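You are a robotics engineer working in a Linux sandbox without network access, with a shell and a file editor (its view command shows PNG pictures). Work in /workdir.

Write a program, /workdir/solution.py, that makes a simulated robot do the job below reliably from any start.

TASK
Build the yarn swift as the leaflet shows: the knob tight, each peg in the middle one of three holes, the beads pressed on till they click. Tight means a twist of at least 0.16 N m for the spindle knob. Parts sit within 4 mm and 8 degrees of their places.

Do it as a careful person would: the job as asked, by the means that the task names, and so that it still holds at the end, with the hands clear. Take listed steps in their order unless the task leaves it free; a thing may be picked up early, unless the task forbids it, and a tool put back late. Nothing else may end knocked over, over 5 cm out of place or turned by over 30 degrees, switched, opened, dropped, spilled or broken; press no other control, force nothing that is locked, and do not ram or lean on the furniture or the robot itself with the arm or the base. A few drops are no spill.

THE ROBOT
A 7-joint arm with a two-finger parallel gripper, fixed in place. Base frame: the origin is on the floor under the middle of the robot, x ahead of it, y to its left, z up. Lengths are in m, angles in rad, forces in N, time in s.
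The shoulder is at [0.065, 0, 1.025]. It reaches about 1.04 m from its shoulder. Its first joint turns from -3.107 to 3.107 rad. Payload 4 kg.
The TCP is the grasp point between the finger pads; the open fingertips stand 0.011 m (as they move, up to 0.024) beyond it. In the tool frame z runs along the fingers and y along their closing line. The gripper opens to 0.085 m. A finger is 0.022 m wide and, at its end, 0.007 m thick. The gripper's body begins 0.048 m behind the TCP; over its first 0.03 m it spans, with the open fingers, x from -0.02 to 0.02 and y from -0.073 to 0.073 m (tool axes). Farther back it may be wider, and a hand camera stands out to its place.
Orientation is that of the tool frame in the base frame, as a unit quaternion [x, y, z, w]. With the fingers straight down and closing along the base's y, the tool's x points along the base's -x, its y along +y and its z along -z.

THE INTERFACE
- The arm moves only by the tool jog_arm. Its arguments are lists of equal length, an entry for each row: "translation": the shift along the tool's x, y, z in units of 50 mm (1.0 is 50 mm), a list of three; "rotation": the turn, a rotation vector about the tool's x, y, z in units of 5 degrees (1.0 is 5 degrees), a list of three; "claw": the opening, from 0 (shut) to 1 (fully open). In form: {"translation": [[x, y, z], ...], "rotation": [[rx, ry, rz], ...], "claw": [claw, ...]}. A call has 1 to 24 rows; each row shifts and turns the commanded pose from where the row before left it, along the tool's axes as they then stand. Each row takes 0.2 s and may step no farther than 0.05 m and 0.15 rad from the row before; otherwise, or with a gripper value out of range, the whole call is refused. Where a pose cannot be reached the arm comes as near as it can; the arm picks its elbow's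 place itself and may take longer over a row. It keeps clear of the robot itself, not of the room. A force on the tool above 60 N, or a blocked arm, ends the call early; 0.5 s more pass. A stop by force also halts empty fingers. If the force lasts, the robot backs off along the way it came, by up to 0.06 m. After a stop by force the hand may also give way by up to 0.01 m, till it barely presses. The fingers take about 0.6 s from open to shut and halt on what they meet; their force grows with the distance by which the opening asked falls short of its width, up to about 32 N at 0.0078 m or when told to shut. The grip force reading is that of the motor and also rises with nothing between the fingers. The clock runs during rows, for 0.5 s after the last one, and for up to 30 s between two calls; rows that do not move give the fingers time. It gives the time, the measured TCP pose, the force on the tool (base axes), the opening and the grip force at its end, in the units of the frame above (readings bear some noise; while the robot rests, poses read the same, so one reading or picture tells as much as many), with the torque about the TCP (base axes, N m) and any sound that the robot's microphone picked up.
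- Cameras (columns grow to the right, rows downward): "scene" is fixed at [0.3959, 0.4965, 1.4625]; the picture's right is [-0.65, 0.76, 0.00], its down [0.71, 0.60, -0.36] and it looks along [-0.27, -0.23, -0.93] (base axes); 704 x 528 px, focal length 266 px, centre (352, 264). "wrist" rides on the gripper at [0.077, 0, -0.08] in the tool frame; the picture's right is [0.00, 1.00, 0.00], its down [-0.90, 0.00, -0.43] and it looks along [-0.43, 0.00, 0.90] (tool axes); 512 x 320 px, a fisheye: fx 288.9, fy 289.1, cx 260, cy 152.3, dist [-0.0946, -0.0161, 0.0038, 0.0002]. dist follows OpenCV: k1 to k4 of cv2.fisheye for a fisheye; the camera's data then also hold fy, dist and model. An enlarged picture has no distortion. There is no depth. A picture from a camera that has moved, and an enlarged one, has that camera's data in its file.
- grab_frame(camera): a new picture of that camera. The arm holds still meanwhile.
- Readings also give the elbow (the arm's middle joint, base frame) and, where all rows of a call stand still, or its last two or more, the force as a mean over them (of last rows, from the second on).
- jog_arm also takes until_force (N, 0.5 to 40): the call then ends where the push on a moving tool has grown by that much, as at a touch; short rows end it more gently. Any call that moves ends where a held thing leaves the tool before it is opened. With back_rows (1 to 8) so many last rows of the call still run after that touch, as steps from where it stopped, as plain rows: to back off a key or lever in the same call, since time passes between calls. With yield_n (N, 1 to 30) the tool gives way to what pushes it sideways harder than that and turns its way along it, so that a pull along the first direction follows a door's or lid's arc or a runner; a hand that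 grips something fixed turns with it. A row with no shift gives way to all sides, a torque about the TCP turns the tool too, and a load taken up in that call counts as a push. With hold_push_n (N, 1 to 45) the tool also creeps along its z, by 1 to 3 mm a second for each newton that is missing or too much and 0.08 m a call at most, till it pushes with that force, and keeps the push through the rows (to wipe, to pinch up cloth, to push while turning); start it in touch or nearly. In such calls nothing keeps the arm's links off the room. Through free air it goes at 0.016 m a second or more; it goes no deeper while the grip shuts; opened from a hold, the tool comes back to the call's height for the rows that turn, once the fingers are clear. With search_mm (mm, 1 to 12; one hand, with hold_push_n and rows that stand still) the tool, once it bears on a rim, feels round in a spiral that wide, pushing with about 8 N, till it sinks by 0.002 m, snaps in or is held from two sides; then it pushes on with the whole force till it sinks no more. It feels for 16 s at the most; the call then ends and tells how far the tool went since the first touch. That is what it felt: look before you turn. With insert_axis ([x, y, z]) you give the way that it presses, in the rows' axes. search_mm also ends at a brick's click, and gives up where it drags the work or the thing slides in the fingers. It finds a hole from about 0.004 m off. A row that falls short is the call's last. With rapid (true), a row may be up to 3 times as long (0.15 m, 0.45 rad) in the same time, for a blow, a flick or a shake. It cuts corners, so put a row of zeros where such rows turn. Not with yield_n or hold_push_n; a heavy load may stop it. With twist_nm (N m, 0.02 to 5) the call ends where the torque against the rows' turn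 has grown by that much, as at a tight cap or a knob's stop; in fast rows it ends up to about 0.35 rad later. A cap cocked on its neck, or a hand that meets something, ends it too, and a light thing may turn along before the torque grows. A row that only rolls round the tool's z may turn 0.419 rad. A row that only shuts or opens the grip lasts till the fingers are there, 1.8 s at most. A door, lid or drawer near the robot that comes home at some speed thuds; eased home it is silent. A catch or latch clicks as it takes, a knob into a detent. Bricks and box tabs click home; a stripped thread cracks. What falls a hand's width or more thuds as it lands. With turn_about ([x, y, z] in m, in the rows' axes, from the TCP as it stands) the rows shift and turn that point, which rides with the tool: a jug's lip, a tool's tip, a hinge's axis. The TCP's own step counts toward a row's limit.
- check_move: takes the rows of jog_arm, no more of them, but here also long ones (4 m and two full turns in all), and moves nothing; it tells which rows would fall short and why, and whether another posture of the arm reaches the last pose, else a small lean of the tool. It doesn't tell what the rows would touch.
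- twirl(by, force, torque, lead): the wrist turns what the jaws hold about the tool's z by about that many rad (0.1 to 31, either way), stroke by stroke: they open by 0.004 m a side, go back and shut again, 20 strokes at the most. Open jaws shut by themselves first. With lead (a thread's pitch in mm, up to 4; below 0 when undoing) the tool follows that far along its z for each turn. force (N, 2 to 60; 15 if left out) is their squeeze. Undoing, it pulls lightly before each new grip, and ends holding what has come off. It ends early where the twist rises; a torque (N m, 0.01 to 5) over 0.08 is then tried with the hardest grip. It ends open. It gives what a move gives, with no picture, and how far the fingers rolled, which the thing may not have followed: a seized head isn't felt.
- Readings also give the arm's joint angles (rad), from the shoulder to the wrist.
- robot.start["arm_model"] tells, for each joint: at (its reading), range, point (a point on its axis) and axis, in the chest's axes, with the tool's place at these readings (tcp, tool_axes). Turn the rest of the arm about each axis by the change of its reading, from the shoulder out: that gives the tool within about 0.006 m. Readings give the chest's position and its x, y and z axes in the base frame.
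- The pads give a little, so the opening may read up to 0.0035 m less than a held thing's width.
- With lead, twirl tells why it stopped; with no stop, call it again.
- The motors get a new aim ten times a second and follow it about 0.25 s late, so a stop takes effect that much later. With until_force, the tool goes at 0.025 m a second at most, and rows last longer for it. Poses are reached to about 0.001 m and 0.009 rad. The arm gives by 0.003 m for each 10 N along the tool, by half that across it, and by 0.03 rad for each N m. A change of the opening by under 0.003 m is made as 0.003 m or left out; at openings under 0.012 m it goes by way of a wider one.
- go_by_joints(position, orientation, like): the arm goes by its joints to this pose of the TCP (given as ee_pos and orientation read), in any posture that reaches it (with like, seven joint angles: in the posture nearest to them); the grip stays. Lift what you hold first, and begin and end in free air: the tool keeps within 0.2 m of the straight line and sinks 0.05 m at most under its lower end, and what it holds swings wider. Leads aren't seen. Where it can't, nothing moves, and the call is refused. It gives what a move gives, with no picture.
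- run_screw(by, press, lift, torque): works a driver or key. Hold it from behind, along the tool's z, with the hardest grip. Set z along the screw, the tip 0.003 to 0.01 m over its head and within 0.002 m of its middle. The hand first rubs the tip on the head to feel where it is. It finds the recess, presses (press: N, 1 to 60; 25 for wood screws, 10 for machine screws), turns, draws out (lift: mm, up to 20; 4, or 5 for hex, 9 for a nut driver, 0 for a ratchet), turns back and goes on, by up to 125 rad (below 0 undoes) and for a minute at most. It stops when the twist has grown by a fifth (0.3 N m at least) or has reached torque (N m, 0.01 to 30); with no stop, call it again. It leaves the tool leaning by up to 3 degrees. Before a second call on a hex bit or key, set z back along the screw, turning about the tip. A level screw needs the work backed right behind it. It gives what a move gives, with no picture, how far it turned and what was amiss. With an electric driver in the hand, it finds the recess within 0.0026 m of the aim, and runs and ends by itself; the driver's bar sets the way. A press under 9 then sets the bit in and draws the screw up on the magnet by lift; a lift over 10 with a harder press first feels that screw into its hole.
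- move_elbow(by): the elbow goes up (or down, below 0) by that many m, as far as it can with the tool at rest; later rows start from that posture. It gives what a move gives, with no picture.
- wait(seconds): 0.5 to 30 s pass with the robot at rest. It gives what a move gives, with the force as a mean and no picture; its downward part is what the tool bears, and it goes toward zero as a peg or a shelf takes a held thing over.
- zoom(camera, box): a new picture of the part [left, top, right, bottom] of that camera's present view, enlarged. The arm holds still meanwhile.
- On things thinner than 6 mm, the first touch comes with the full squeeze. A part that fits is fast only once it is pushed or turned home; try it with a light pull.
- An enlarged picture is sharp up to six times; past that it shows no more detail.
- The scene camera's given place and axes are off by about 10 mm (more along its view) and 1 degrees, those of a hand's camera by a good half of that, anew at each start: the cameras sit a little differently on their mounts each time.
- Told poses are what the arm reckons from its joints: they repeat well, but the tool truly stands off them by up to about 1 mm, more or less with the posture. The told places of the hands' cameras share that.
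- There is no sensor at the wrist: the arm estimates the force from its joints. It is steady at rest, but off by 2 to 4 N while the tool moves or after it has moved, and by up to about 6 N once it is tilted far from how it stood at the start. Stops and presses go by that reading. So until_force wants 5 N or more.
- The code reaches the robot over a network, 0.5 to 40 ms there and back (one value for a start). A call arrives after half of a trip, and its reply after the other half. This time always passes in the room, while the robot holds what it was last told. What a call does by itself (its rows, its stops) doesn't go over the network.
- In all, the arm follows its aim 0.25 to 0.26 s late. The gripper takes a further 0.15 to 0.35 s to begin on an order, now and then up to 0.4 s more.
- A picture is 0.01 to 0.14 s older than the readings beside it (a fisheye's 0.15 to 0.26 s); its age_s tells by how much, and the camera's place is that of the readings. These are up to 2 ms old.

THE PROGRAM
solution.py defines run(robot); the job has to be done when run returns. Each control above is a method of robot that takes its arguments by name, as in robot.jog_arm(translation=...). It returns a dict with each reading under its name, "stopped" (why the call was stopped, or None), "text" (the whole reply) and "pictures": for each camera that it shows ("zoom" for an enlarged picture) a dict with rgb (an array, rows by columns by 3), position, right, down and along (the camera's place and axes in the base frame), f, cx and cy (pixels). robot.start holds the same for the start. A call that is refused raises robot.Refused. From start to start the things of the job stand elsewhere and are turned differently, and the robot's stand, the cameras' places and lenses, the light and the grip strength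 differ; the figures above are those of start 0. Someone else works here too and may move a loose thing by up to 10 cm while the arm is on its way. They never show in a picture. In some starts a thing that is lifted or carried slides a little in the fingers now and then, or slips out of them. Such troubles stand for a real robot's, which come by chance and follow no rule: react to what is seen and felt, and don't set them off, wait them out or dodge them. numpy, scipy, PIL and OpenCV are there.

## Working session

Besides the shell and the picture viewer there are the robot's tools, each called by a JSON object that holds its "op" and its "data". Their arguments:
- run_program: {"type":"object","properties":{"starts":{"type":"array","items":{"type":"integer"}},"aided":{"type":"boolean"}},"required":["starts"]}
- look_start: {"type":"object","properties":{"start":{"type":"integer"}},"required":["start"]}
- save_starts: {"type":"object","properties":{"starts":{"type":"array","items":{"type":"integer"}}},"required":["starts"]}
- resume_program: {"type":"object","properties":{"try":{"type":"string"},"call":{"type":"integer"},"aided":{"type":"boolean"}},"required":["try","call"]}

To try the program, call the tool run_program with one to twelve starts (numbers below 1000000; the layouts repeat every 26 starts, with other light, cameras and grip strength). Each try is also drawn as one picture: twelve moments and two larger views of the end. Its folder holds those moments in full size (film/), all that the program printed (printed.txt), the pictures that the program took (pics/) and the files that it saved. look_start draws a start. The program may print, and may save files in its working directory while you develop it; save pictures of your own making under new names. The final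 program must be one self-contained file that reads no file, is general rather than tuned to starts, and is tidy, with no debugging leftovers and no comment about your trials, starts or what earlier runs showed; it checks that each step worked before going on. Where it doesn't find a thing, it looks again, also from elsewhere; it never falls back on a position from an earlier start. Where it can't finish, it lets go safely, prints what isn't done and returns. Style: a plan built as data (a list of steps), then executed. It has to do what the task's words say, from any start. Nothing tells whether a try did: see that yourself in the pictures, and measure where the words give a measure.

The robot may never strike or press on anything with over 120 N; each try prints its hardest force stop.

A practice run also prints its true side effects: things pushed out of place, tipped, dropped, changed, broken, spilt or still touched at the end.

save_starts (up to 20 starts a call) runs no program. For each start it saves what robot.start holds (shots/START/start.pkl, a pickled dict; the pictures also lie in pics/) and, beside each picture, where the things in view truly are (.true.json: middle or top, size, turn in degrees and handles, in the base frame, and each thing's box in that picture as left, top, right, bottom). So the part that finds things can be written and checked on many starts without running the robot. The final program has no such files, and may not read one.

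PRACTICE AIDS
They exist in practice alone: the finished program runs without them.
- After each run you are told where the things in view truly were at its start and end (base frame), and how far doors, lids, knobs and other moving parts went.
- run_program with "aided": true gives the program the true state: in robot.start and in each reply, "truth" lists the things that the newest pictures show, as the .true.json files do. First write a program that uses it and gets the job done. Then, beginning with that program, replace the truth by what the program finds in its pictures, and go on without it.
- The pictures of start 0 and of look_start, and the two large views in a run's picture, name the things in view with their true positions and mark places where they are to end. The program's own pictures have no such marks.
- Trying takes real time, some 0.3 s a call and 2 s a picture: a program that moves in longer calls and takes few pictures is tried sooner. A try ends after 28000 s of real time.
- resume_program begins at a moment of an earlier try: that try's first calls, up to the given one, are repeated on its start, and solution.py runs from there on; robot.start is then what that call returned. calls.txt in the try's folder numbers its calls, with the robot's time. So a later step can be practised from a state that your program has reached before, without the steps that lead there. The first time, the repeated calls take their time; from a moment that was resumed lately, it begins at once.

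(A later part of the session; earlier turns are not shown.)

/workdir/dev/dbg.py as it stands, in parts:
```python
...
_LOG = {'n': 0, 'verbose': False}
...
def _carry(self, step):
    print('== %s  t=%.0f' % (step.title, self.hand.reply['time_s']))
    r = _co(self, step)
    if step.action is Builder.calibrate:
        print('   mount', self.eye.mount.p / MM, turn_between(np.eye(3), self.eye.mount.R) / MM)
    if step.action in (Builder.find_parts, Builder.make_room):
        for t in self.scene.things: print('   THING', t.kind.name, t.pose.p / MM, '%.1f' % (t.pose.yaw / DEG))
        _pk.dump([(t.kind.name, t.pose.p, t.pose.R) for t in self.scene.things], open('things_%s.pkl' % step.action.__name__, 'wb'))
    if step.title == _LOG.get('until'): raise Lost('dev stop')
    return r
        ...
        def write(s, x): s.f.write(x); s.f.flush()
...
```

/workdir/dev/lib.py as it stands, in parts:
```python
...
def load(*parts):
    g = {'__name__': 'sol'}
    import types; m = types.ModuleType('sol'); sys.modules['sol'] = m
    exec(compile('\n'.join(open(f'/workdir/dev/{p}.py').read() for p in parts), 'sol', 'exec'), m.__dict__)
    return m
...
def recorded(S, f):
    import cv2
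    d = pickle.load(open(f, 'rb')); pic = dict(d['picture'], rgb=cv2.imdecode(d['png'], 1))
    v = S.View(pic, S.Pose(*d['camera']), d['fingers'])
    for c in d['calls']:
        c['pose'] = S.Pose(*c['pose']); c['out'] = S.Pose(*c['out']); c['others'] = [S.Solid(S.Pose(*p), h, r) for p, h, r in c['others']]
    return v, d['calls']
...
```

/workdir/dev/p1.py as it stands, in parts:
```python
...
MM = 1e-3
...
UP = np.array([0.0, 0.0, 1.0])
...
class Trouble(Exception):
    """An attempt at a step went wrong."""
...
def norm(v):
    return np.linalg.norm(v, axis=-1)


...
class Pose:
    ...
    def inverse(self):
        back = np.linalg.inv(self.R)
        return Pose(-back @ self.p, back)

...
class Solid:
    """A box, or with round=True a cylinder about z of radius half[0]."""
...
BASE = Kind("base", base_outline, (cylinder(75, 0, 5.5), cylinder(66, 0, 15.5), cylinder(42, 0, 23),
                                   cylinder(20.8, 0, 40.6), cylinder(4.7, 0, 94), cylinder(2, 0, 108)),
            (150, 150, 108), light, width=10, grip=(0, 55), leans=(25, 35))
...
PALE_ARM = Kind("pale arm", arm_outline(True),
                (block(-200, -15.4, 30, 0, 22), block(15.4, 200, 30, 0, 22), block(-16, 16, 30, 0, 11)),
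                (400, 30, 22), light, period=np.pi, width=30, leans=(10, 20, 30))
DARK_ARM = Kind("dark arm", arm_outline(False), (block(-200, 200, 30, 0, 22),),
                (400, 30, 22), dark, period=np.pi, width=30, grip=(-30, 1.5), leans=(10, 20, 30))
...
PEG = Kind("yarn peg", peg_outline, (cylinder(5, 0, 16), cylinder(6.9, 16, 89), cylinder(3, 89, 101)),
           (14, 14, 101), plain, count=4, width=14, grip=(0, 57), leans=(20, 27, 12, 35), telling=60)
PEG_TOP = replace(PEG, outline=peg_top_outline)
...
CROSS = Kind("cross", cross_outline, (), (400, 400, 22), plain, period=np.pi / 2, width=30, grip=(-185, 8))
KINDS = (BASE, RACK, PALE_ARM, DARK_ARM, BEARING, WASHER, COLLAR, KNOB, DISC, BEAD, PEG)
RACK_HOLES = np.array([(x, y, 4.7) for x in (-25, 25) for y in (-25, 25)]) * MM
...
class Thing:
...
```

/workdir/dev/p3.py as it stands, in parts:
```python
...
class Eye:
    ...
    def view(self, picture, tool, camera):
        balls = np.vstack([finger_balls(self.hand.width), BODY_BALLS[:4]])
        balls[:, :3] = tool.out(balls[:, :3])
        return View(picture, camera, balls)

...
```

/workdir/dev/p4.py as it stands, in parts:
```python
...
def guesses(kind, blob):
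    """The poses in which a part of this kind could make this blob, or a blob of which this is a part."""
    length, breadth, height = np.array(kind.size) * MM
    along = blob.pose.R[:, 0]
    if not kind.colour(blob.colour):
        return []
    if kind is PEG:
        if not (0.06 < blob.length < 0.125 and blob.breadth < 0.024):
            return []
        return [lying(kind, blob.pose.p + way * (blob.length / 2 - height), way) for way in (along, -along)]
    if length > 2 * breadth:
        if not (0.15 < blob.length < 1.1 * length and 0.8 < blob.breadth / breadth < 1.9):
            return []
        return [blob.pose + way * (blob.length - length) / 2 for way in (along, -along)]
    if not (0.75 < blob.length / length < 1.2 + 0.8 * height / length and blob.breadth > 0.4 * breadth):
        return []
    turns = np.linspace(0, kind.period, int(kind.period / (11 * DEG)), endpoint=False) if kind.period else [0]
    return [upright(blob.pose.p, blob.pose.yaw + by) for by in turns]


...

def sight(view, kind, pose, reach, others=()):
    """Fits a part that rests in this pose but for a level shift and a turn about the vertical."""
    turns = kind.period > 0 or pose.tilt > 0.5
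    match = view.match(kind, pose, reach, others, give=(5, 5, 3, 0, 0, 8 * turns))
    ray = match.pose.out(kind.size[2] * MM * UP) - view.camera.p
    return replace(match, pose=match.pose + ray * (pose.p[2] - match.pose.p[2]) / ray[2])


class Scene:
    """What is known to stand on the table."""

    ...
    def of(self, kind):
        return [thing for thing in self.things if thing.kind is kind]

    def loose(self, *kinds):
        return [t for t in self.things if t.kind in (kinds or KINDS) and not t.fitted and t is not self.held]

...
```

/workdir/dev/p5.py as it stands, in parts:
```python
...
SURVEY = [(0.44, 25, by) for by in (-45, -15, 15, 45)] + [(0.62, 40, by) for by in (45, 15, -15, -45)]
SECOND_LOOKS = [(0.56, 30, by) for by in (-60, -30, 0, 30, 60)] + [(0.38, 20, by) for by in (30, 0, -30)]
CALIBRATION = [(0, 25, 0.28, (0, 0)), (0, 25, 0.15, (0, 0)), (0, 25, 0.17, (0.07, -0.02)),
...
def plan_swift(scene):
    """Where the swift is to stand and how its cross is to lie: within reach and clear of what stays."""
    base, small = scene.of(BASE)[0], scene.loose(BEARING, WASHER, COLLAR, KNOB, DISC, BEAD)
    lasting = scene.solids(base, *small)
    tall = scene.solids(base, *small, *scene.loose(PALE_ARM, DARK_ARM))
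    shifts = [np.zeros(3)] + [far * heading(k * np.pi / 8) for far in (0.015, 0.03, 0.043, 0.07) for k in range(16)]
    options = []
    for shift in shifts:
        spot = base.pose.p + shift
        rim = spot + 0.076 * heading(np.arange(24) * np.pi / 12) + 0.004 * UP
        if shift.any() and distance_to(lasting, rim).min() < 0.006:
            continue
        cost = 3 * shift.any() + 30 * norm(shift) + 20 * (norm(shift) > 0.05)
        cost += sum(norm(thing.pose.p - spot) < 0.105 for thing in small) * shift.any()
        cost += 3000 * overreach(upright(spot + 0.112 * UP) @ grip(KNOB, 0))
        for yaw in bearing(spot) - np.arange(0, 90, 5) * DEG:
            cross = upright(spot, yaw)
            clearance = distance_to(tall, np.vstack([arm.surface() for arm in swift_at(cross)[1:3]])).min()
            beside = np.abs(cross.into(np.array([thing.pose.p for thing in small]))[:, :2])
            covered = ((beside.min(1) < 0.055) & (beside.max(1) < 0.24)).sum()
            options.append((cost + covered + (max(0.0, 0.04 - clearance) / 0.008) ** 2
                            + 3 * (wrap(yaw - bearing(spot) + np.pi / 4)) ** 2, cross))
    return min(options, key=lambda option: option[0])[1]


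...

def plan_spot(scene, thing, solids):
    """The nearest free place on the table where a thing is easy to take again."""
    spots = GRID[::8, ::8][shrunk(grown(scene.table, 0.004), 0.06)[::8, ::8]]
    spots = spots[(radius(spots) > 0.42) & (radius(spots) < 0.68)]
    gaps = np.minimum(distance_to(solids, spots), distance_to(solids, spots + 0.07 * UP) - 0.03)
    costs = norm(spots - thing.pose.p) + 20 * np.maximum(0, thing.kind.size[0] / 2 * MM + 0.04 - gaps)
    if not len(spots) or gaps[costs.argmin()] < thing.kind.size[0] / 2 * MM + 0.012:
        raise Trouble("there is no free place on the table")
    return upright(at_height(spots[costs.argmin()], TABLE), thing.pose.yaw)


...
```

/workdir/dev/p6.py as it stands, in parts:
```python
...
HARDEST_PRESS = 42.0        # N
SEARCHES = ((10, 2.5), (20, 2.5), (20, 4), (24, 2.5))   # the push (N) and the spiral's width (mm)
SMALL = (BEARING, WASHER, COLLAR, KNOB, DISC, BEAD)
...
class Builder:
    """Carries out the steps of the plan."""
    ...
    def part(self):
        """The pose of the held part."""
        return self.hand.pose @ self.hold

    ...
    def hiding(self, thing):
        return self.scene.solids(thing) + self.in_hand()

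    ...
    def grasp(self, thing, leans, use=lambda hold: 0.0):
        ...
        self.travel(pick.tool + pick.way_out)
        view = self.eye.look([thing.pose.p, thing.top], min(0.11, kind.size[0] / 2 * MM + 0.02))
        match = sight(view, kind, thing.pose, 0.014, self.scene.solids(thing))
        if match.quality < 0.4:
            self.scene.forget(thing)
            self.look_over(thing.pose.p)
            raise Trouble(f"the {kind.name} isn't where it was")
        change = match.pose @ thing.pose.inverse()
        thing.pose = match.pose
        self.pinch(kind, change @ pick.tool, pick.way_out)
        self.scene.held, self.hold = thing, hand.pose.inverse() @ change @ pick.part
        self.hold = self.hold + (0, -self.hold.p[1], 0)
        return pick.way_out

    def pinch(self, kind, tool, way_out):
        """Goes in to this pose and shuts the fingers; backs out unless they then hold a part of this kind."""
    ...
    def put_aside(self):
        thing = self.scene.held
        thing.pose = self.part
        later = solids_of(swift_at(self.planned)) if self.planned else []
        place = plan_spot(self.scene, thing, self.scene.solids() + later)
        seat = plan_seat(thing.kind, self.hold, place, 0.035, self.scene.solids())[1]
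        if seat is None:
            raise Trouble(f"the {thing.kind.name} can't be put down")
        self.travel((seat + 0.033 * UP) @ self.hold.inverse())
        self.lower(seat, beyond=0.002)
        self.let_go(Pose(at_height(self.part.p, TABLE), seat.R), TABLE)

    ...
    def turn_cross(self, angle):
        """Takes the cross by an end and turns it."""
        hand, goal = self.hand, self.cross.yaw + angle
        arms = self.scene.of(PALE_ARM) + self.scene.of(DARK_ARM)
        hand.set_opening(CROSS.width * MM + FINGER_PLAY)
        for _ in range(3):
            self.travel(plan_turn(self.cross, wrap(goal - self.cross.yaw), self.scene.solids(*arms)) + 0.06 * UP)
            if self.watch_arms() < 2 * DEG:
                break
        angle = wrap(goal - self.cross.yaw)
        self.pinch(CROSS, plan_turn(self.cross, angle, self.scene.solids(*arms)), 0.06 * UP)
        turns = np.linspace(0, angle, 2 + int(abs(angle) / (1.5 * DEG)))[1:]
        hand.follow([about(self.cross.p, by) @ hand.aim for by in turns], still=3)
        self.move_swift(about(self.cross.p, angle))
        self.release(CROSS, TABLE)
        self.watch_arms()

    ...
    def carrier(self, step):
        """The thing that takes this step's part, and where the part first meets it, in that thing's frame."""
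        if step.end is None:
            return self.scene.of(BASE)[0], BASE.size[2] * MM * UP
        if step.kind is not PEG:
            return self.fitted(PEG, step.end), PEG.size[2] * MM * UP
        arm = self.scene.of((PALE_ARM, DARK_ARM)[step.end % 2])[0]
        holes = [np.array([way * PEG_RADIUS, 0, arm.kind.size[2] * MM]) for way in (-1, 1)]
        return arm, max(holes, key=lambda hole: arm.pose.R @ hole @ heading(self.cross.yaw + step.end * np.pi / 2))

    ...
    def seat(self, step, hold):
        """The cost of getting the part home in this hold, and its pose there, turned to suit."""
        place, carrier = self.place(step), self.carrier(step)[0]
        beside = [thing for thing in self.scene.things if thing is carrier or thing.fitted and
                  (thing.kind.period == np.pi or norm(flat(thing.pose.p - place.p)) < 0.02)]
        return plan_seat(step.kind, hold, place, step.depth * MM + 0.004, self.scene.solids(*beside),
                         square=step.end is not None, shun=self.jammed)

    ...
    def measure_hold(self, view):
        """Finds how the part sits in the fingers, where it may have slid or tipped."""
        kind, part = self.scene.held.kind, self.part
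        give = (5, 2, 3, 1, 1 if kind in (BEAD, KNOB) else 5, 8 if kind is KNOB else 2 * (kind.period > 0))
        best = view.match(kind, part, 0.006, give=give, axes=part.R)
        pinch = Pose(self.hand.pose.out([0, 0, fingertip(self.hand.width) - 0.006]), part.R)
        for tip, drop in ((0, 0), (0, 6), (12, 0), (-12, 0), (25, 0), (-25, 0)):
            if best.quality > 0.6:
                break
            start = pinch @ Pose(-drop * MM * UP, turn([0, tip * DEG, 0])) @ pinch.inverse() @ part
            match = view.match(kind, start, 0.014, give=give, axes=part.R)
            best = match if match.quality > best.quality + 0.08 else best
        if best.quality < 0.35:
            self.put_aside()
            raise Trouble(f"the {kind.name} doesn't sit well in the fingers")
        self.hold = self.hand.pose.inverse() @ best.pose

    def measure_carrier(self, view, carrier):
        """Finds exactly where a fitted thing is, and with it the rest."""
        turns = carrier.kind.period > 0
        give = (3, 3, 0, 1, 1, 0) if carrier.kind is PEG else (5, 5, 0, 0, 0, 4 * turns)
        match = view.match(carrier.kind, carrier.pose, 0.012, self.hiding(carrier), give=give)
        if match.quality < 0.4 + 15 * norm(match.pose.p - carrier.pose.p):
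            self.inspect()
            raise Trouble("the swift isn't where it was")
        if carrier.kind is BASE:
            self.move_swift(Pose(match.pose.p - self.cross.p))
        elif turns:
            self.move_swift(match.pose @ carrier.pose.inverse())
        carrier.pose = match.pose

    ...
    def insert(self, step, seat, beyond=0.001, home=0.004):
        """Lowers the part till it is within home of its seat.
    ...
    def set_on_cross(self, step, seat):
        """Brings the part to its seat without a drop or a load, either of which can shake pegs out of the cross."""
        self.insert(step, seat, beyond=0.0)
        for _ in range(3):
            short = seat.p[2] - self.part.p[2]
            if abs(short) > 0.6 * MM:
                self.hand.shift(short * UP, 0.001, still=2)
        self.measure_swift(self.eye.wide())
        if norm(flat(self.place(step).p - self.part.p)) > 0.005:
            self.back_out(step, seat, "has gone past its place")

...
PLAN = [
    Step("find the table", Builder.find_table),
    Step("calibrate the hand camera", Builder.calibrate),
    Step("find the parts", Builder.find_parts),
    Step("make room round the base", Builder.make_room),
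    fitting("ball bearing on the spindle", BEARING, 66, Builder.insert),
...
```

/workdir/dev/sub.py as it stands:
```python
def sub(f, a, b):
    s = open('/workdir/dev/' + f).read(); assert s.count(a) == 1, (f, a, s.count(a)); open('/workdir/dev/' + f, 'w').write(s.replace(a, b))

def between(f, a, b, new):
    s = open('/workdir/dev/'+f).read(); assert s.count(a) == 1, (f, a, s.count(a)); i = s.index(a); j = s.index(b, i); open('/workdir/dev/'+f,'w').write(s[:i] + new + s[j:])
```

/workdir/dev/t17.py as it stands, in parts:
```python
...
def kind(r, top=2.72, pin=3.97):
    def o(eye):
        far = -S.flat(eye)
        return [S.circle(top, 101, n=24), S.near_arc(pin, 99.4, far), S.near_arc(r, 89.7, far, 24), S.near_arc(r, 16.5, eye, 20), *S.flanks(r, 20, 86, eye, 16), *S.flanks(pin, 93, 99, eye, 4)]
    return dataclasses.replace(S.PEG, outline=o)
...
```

View /tmp/m.jpg

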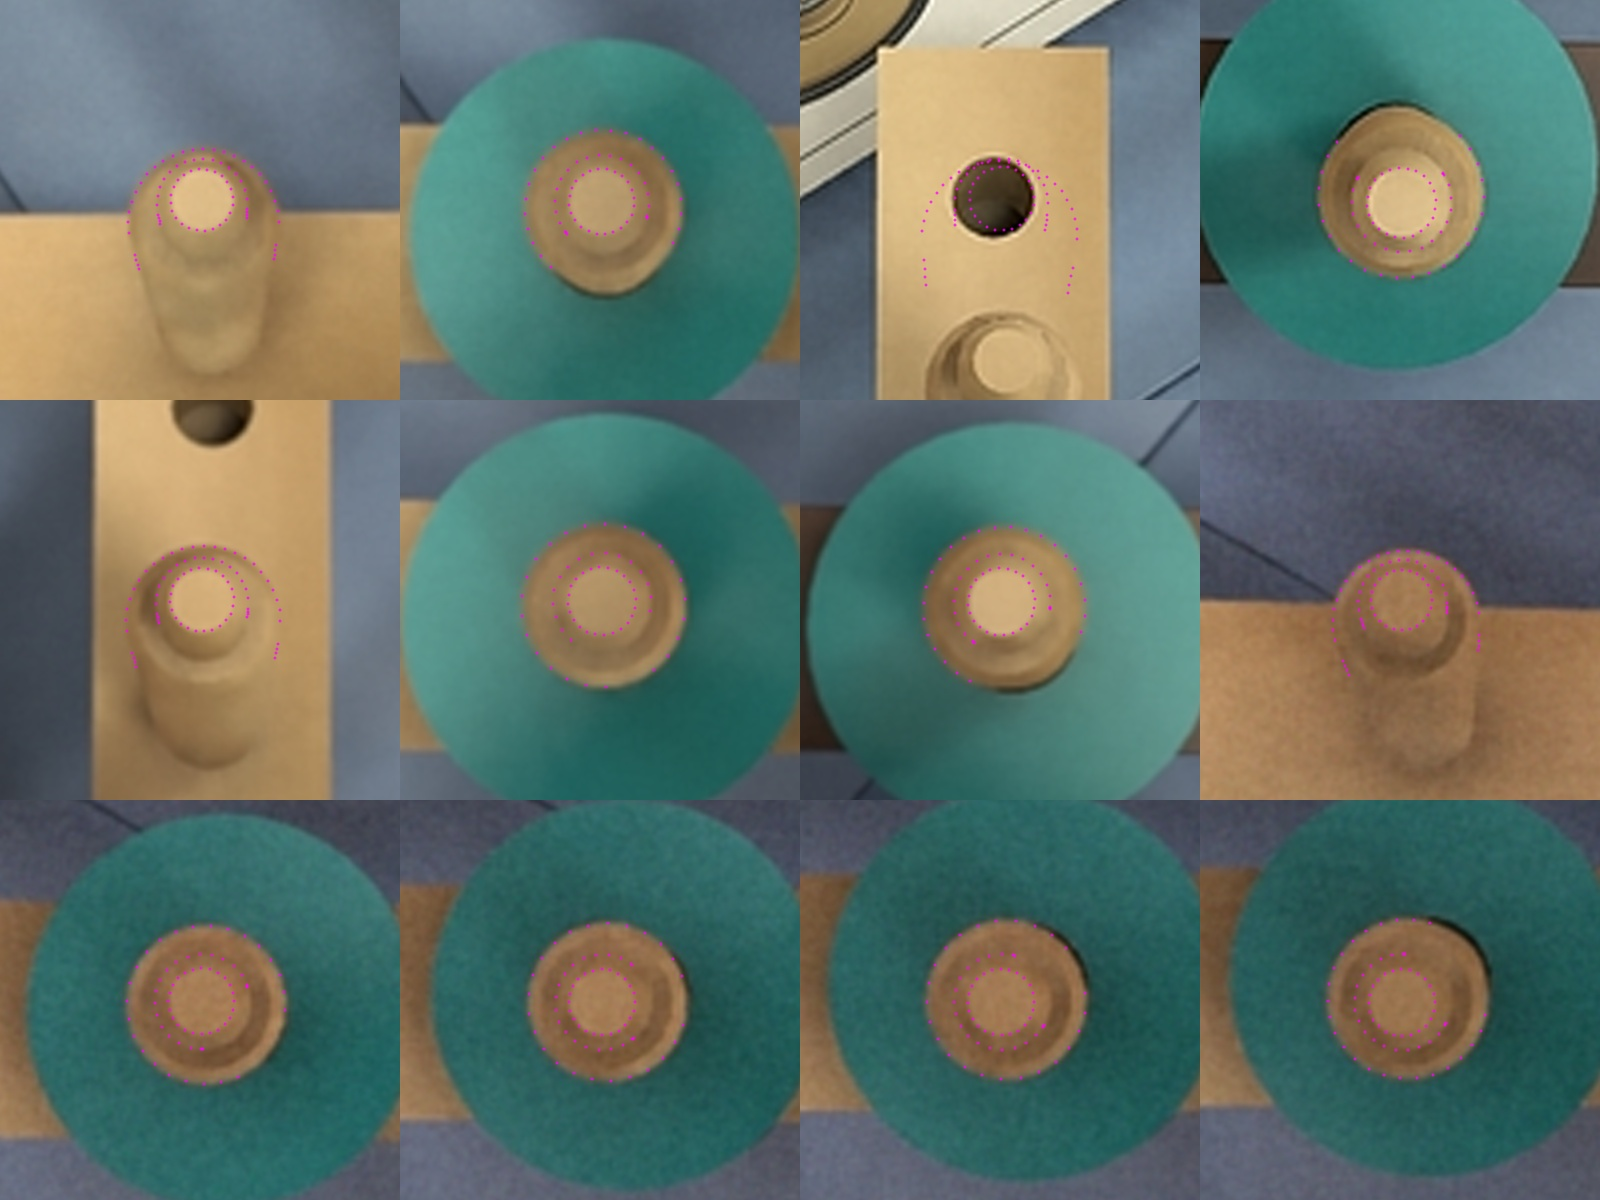

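```bash
cd /workdir; cat > /tmp/ed3.py <<'EOF'
import sys; sys.path.insert(0,'/workdir/dev')
from sub import *
f='p1.py'
sub(f,'''KINDS = (BASE,''','''ARMS = (PALE_ARM, DARK_ARM)
KINDS = (BASE,''')
f='p4.py'
between(f,'''    if length > 2 * breadth:''','''    if not (0.75 < blob''','''    if kind in ARMS:
        return [blob.pose] * bool(0.15 < blob.length < 1.1 * length and 0.8 < blob.breadth / breadth < 1.9)
''')
between(f,'''def sight(view''','''    ray = match''','''def sight(view, kind, pose, reach, others=()):
    """Fits a part that rests in this pose but for a level shift and a turn about the vertical.

    An arm is also tried farther along its length, since its edges and most of its holes fit there as well.
    """
    turns = kind.period > 0 or pose.tilt > 0.5
    starts = [pose + by * pose.R[:, 0] for by in (np.arange(-6, 7) * 0.02 if kind in ARMS else [0])]
    match = max((view.match(kind, start, reach, others, give=(5, 5, 3, 0, 0, 8 * turns)) for start in starts),
                key=lambda match: match.quality)
''')
f='p5.py'
sub(f,'''SECOND_LOOKS = [(0.56, 30, by) for by in (-60, -30, 0, 30, 60)] + [(0.38, 20, by) for by in (30, 0, -30)]''',
'''SECOND_LOOKS = [(0.58, 30, by) for by in range(-48, 49, 16)] + [(0.74, 40, by) for by in range(36, -37, -12)]''')
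sub(f,"scene.loose(PALE_ARM, DARK_ARM)","scene.loose(*ARMS)")
sub(f,'''def plan_spot(scene, thing, solids):
    """The nearest free place on the table where a thing is easy to take again."""
''','''def plan_spot(scene, thing, solids):
    """The nearest free place on the table where a thing is easy to take again; for an arm, where it lay."""
    if thing.kind in ARMS:
        return thing.pose
''')
f='p6.py'
sub(f,'''        thing = self.scene.held
        thing.pose = self.part
        later =''','''        thing = self.scene.held
        later =''')
sub(f,'''        thing.pose = match.pose
        self.pinch(kind''','''        moved, thing.pose = norm(match.pose.p - thing.pose.p) > 0.02, match.pose
        if moved:
            raise Trouble(f"the {kind.name} has been moved")
        self.pinch(kind''')
sub(f,'''        self.hold = self.hand.pose.inverse() @ best.pose
''','''        rise = best.pose.p[2] - part.p[2]
        self.hold = self.hand.pose.inverse() @ (best.pose + -rise * (abs(rise) < HEIGHT_BLUR) * UP)
''')
sub(f,'''SEARCHES = (''','''HEIGHT_BLUR = 0.003         # a picture from above doesn't tell smaller changes of height
SEARCHES = (''')
between(f,'''        turns = carrier.kind.period > 0
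''','''        if match.quality < 0.4 + 15''','''        kind = PEG_TOP if carrier.kind is PEG else carrier.kind
        turns = kind.period > 0
        match = max((view.match(kind, carrier.pose, reach, self.hiding(carrier), give=(5, 5, 0, 0, 0, 4 * turns))
                     for reach in (0.004, 0.012)), key=lambda match: match.quality)
''')
sub(f,'''            short = seat.p[2] - self.part.p[2]
''','''            short = seat.p[2] + 0.5 * MM - self.part.p[2]
''')
sub(f,'''        self.insert(step, seat, beyond=0.0)
''','''        self.insert(step, seat, beyond=-0.5 * MM)
''')
sub(f,"arms = self.scene.of(PALE_ARM) + self.scene.of(DARK_ARM)","arms = [arm for kind in ARMS for arm in self.scene.of(kind)]")
sub(f,"self.scene.of((PALE_ARM, DARK_ARM)[step.end % 2])[0]","self.scene.of(ARMS[step.end % 2])[0]")
sub(f,"(thing.kind.period == np.pi or norm","(thing.kind in ARMS or norm")
f='dbg.py'
sub(f,'''    print('== %s  t=%.0f' % (step.title, self.hand.reply['time_s']))
''','''    print('== %s  t=%.0f' % (step.title, self.hand.reply['time_s']))
    _save(self)
''')
open('/workdir/dev/dbg.py','a').write('''
def _save(b):
    pl = lambda q: q and (q.p, q.R)
    T = b.scene.things; ix = lambda t: next((i for i, u in enumerate(T) if u is t), None)
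    _pk.dump(dict(mount=pl(b.eye.mount), axes=pl(b.eye.axes), lens={k: v for k, v in b.eye.lens.items() if k != 'rgb'},
                  things=[(t.kind.name, pl(t.pose), t.fitted) for t in T], held=ix(b.scene.held), hold=pl(b.hold),
                  leaflet=[(pl(s.pose), s.half) for s in b.scene.leaflet], table=np.packbits(b.scene.table), bearing=b.table_bearing,
                  planned=pl(b.planned), cross=pl(b.cross), done={s.title: ix(t) for s, t in b.done.items()},
                  opening=b.hand.opening, holding=b.hand.holding, aim=pl(b.hand.aim)), open('state_%04d.pkl' % round(b.hand.reply['time_s']), 'wb'))
_bi = Builder.__init__
def _init(b, robot):
    if 'state' not in _LOG: return _bi(b, robot)
    d = _pk.load(open(_LOG['state'], 'rb')); P = lambda q: q and Pose(*q)
    robot.start['pictures'] = robot.grab_frame(camera='wrist')['pictures']
    _bi(b, robot)
    b.eye.mount, b.eye.axes = P(d['mount']), P(d['axes'])
    K = {k.name: k for k in KINDS}
    T = b.scene.things = [Thing(K[n], P(p), f) for n, p, f in d['things']]
    b.scene.held = None if d['held'] is None else T[d['held']]
    b.scene.leaflet = [Solid(P(p), h) for p, h in d['leaflet']]
    b.scene.table = np.unpackbits(d['table'])[:b.scene.table.size].reshape(b.scene.table.shape) > 0
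    b.table_bearing, b.planned, b.cross, b.hold = d['bearing'], P(d['planned']), P(d['cross']), P(d['hold'])
    b.done = {s: (None if d['done'][s.title] is None else T[d['done'][s.title]]) for s in PLAN if s.title in d['done']}
    b.hand.opening, b.hand.holding, b.hand.aim = d['opening'], d['holding'], P(d['aim'])
    if 'hook' in _LOG: _LOG['hook'](b)
Builder.__init__ = _init
''')
EOF
python3 /tmp/ed3.py; dev/mk.sh "_LOG['verbose']=True"
cat > dev/t19.py <<'EOF'
import sys; sys.path.insert(0,'/workdir/dev')
from lib import *
import glob, re, time
S = load('p1','p2','p3','p4','p5')
K={k.name:k for k in S.KINDS}
for d in sorted(glob.glob('/workdir/runs/041_start*')+glob.glob('/workdir/runs/035_start*')):
    L=open(d+'/log.txt').read()
    for no in sorted(set(int(x) for x in re.findall(r'v(\d+) (?:dark|pale) arm q', L))):
        v,calls=recorded(S,d+'/v%03d.pkl'%no)
        cs=[c for c in calls if 'arm' in c['kind'] and c['give'][2]==3 and c['give'][1]==5 and c['pose'].p[2]<.75]
        if not cs: continue
        c=max(cs,key=lambda c:c['q']); mid=S.Pose(np.mean([u['pose'].p for u in cs if u['kind']==c['kind']],0),c['pose'].R)
        t=time.time()
        qs=[v.match(K[c['kind']],mid+by*mid.R[:,0],c['reach'],c['others'],c['give']) for by in np.arange(-6,7)*.02]
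        m=max(qs,key=lambda m:m.quality); far=[u.quality for u in qs if S.norm(u.pose.p-m.pose.p)>.01]
        print(d[-11:],no,c['kind'],'old q%.2f new q%.2f runner-up %.2f moved %.1f  %.1fs'%(c['q'],m.quality,max(far),S.norm(m.pose.p-c['out'].p)*1000,time.time()-t))
EOF
python3 dev/t19.py
```

```text
035_start10 7 pale arm old q1.00 new q1.00 runner-up 0.70 moved 0.0  0.9s
035_start10 11 dark arm old q1.00 new q1.00 runner-up 0.69 moved 0.0  1.3s
/035_start2 6 dark arm old q0.65 new q0.66 runner-up 0.62 moved 0.4  0.8s
/035_start2 10 pale arm old q0.64 new q0.64 runner-up 0.50 moved 0.0  1.0s
/035_start2 47 dark arm old q1.00 new q1.00 runner-up 0.69 moved 0.0  0.8s
/035_start2 48 pale arm old q0.99 new q0.99 runner-up 0.65 moved 0.0  0.8s
/035_start2 76 pale arm old q1.00 new q1.00 runner-up 0.64 moved 0.0  1.7s
/035_start2 80 dark arm old q1.00 new q1.00 runner-up 0.73 moved 0.0  1.4s
/035_start3 2 dark arm old q1.00 new q1.00 runner-up 0.67 moved 0.0  0.9s
/035_start3 3 pale arm old q0.99 new q0.99 runner-up 0.69 moved 0.2  0.7s
/035_start3 35 dark arm old q1.00 new q1.00 runner-up 0.70 moved 0.0  0.7s
/035_start3 36 pale arm old q1.00 new q1.00 runner-up 0.68 moved 0.0  0.9s
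/035_start3 55 pale arm old q1.00 new q1.00 runner-up 0.65 moved 0.0  1.6s
/035_start3 59 dark arm old q1.00 new q1.00 runner-up 0.75 moved 0.0  1.4s
/035_start3 60 dark arm old q0.98 new q0.98 runner-up 0.69 moved 0.0  2.0s
/035_start3 61 dark arm old q1.00 new q1.00 runner-up 0.72 moved 0.0  1.5s
/035_start4 3 dark arm old q1.00 new q1.00 runner-up 0.71 moved 0.0  0.9s
/035_start4 5 pale arm old q0.63 new q0.64 runner-up 0.55 moved 0.1  0.8s
/035_start4 19 pale arm old q0.84 new q0.98 runner-up 0.82 moved 36.6  1.0s
/035_start5 3 pale arm old q0.99 new q0.99 runner-up 0.61 moved 0.0  0.9s
/035_start5 5 dark arm old q1.00 new q1.00 runner-up 0.71 moved 0.0  0.6s
/035_start7 6 dark arm old q0.99 new q0.99 runner-up 0.73 moved 0.0  1.0s
/035_start7 7 pale arm old q0.87 new q0.87 runner-up 0.61 moved 0.0  0.9s
/035_start7 8 dark arm old q0.10 new q0.43 runner-up 0.26 moved 50.3  0.5s
/035_start7 31 pale arm old q0.80 new q0.80 runner-up 0.50 moved 0.0  0.7s
/035_start7 32 dark arm old q0.99 new q0.99 runner-up 0.63 moved 0.0  0.9s
/035_start7 57 pale arm old q0.87 new q0.87 runner-up 0.59 moved 0.0  1.7s
/035_start7 61 dark arm old q0.81 new q0.81 runner-up 0.68 moved 0.0  1.4s
/035_start8 4 pale arm old q1.00 new q1.00 runner-up 0.71 moved 0.0  0.8s
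/035_start8 7 dark arm old q1.00 new q1.00 runner-up 0.79 moved 0.0  1.0s
/035_start8 29 dark arm old q0.90 new q0.90 runner-up 0.74 moved 0.0  0.6s
/035_start8 36 pale arm old q0.97 new q0.97 runner-up 0.63 moved 0.0  1.1s
/035_start8 57 pale arm old q1.00 new q1.00 runner-up 0.67 moved 0.0  1.6s
/035_start8 61 dark arm old q1.00 new q1.00 runner-up 0.75 moved 0.0  1.2s
/035_start9 9 dark arm old q1.00 new q1.00 runner-up 0.69 moved 0.0  0.9s
/035_start9 10 dark arm old q0.27 new q0.34 runner-up 0.28 moved 23.1  0.6s
/035_start9 13 pale arm old q1.00 new q1.00 runner-up 0.70 moved 0.0  1.7s
/035_start9 34 pale arm old q1.00 new q1.00 runner-up 0.66 moved 0.0  0.7s
/035_start9 35 dark arm old q0.99 new q0.99 runner-up 0.68 moved 0.0  0.9s
/035_start9 51 dark arm old q0.33 new q0.35 runner-up 0.33 moved 138.5  1.5s
/035_start9 59 pale arm old q1.00 new q1.00 runner-up 0.64 moved 0.0  1.7s
/035_start9 63 dark arm old q0.95 new q0.95 runner-up 0.76 moved 0.0  1.6s
041_start10 7 pale arm old q1.00 new q1.00 runner-up 0.70 moved 0.0  0.9s
041_start10 11 dark arm old q1.00 new q1.00 runner-up 0.69 moved 0.0  1.2s
041_start10 29 pale arm old q1.00 new q1.00 runner-up 0.64 moved 0.0  0.7s
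041_start10 30 dark arm old q0.95 new q0.96 runner-up 0.72 moved 0.0  0.9s
041_start10 48 pale arm old q0.15 new q0.16 runner-up 0.16 moved 192.2  1.2s
041_start10 60 pale arm old q1.00 new q1.00 runner-up 0.65 moved 0.0  1.6s
041_start10 64 dark arm old q1.00 new q1.00 runner-up 0.75 moved 0.0  1.3s
041_start11 1 pale arm old q0.92 new q0.92 runner-up 0.63 moved 0.0  0.6s
041_start11 2 dark arm old q0.98 new q0.98 runner-up 0.61 moved 0.0  0.7s
041_start11 35 pale arm old q1.00 new q1.00 runner-up 0.67 moved 0.0  0.7s
041_start11 36 dark arm old q1.00 new q1.00 runner-up 0.69 moved 0.0  0.7s
041_start11 62 pale arm old q1.00 new q1.00 runner-up 0.66 moved 0.0  1.4s
041_start11 66 dark arm old q0.98 new q0.98 runner-up 0.74 moved 0.0  1.3s
041_start12 1 pale arm old q1.00 new q1.00 runner-up 0.65 moved 0.0  0.9s
041_start12 41 pale arm old q1.00 new q1.00 runner-up 0.65 moved 0.0  0.9s
041_start12 81 pale arm old q1.00 new q1.00 runner-up 0.64 moved 0.0  0.9s
041_start12 90 dark arm old q0.67 new q0.95 runner-up 0.71 moved 39.4  1.2s
041_start12 113 pale arm old q1.00 new q1.00 runner-up 0.60 moved 0.0  1.4s
041_start12 117 dark arm old q0.67 new q0.98 runner-up 0.69 moved 39.5  1.0s
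/041_start2 6 dark arm old q0.64 new q0.64 runner-up 0.61 moved 0.0  0.7s
/041_start2 10 pale arm old q0.63 new q0.63 runner-up 0.50 moved 0.0  1.0s
/041_start2 48 dark arm old q1.00 new q1.00 runner-up 0.69 moved 0.0  0.8s
/041_start2 49 pale arm old q0.99 new q0.99 runner-up 0.65 moved 0.0  0.8s
/041_start2 81 pale arm old q1.00 new q1.00 runner-up 0.65 moved 0.0  1.6s
/041_start2 85 dark arm old q1.00 new q1.00 runner-up 0.74 moved 0.0  1.4s
/041_start4 3 dark arm old q1.00 new q1.00 runner-up 0.71 moved 0.0  0.8s
/041_start4 5 pale arm old q1.00 new q0.64 runner-up 0.55 moved 13.7  0.8s
/041_start4 40 dark arm old q0.99 new q0.99 runner-up 0.70 moved 0.0  0.4s
/041_start4 41 pale arm old q0.99 new q0.99 runner-up 0.65 moved 0.0  0.8s
/041_start4 73 pale arm old q0.99 new q0.99 runner-up 0.63 moved 0.0  1.7s
/041_start4 77 dark arm old q1.00 new q1.00 runner-up 0.72 moved 0.0  1.4s
/041_start5 3 pale arm old q0.99 new q0.99 runner-up 0.61 moved 0.0  0.8s
/041_start5 5 dark arm old q1.00 new q1.00 runner-up 0.73 moved 0.0  0.6s
/041_start5 34 pale arm old q0.99 new q0.99 runner-up 0.64 moved 0.0  0.6s
/041_start5 35 dark arm old q0.95 new q0.95 runner-up 0.59 moved 0.1  0.9s
/041_start5 68 pale arm old q1.00 new q1.00 runner-up 0.68 moved 0.0  1.6s
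/041_start5 72 dark arm old q1.00 new q1.00 runner-up 0.76 moved 0.0  1.1s
/041_start8 4 pale arm old q1.00 new q1.00 runner-up 0.72 moved 0.0  0.9s
/041_start8 7 dark arm old q1.00 new q1.00 runner-up 0.80 moved 0.0  1.1s
/041_start8 35 dark arm old q0.97 new q0.98 runner-up 0.75 moved 0.0  0.8s
/041_start8 36 pale arm old q0.98 new q0.98 runner-up 0.65 moved 0.0  1.0s
/041_start8 57 pale arm old q1.00 new q1.00 runner-up 0.67 moved 0.0  1.6s
/041_start8 61 dark arm old q1.00 new q1.00 runner-up 0.74 moved 0.0  1.1s
/041_start9 9 dark arm old q1.00 new q1.00 runner-up 0.69 moved 0.0  0.9s
/041_start9 10 dark arm old q0.27 new q0.29 runner-up 0.20 moved 1.4  0.6s
/041_start9 13 pale arm old q1.00 new q1.00 runner-up 0.69 moved 0.0  1.7s
/041_start9 34 pale arm old q1.00 new q1.00 runner-up 0.67 moved 0.0  0.7s
/041_start9 35 dark arm old q0.99 new q0.99 runner-up 0.68 moved 0.0  0.9s
/041_start9 51 dark arm old q0.34 new q0.35 runner-up 0.34 moved 10.9  1.5s
/041_start9 60 pale arm old q1.00 new q1.00 runner-up 0.65 moved 0.0  1.7s
/041_start9 64 dark arm old q0.95 new q0.95 runner-up 0.73 moved 0.0  1.4s
```

```bash
cd /workdir; ls; ls dev; wc -l dev/p[1-6].py solution.py; ls runs | tail -20
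```

```text
data
dev
pics
runs
shots
solution.py
start0
tmp
bak
base0.py
base1.py
cmp.py
dbg.py
e1.py
e10.py
e11.py
e12.py
e13.py
e14.py
e15.py
e16.py
e2.py
e3.py
e4.py
e5.py
e6.py
e7.py
e8.py
e9.py
gbj.py
lib.py
mk.sh
mkexp.sh
mont.py
p1.py
p2.py
p3.py
p4.py
p5.py
p6.py
st.sh
sub.py
t1.py
t10.py
t11.py
t12.py
t13.py
t14.py
t15.py
t16.py
t17.py
t18.py
t19.py
t2.py
t3.py
t4.py
t5.py
t6.py
t7.py
t8.py
t9.py
vis0.py
   328 dev/p1.py
   161 dev/p2.py
   300 dev/p3.py
   206 dev/p4.py
   228 dev/p5.py
   682 dev/p6.py
  2019 solution.py
  3924 total
035_start5
035_start7
035_start8
035_start9
036_start3
037_start3
038_start3
039_start3
040_start3
041_start10
041_start11
041_start12
041_start2
041_start4
041_start5
041_start8
041_start9
042_start4
043_start4
044_start4
```

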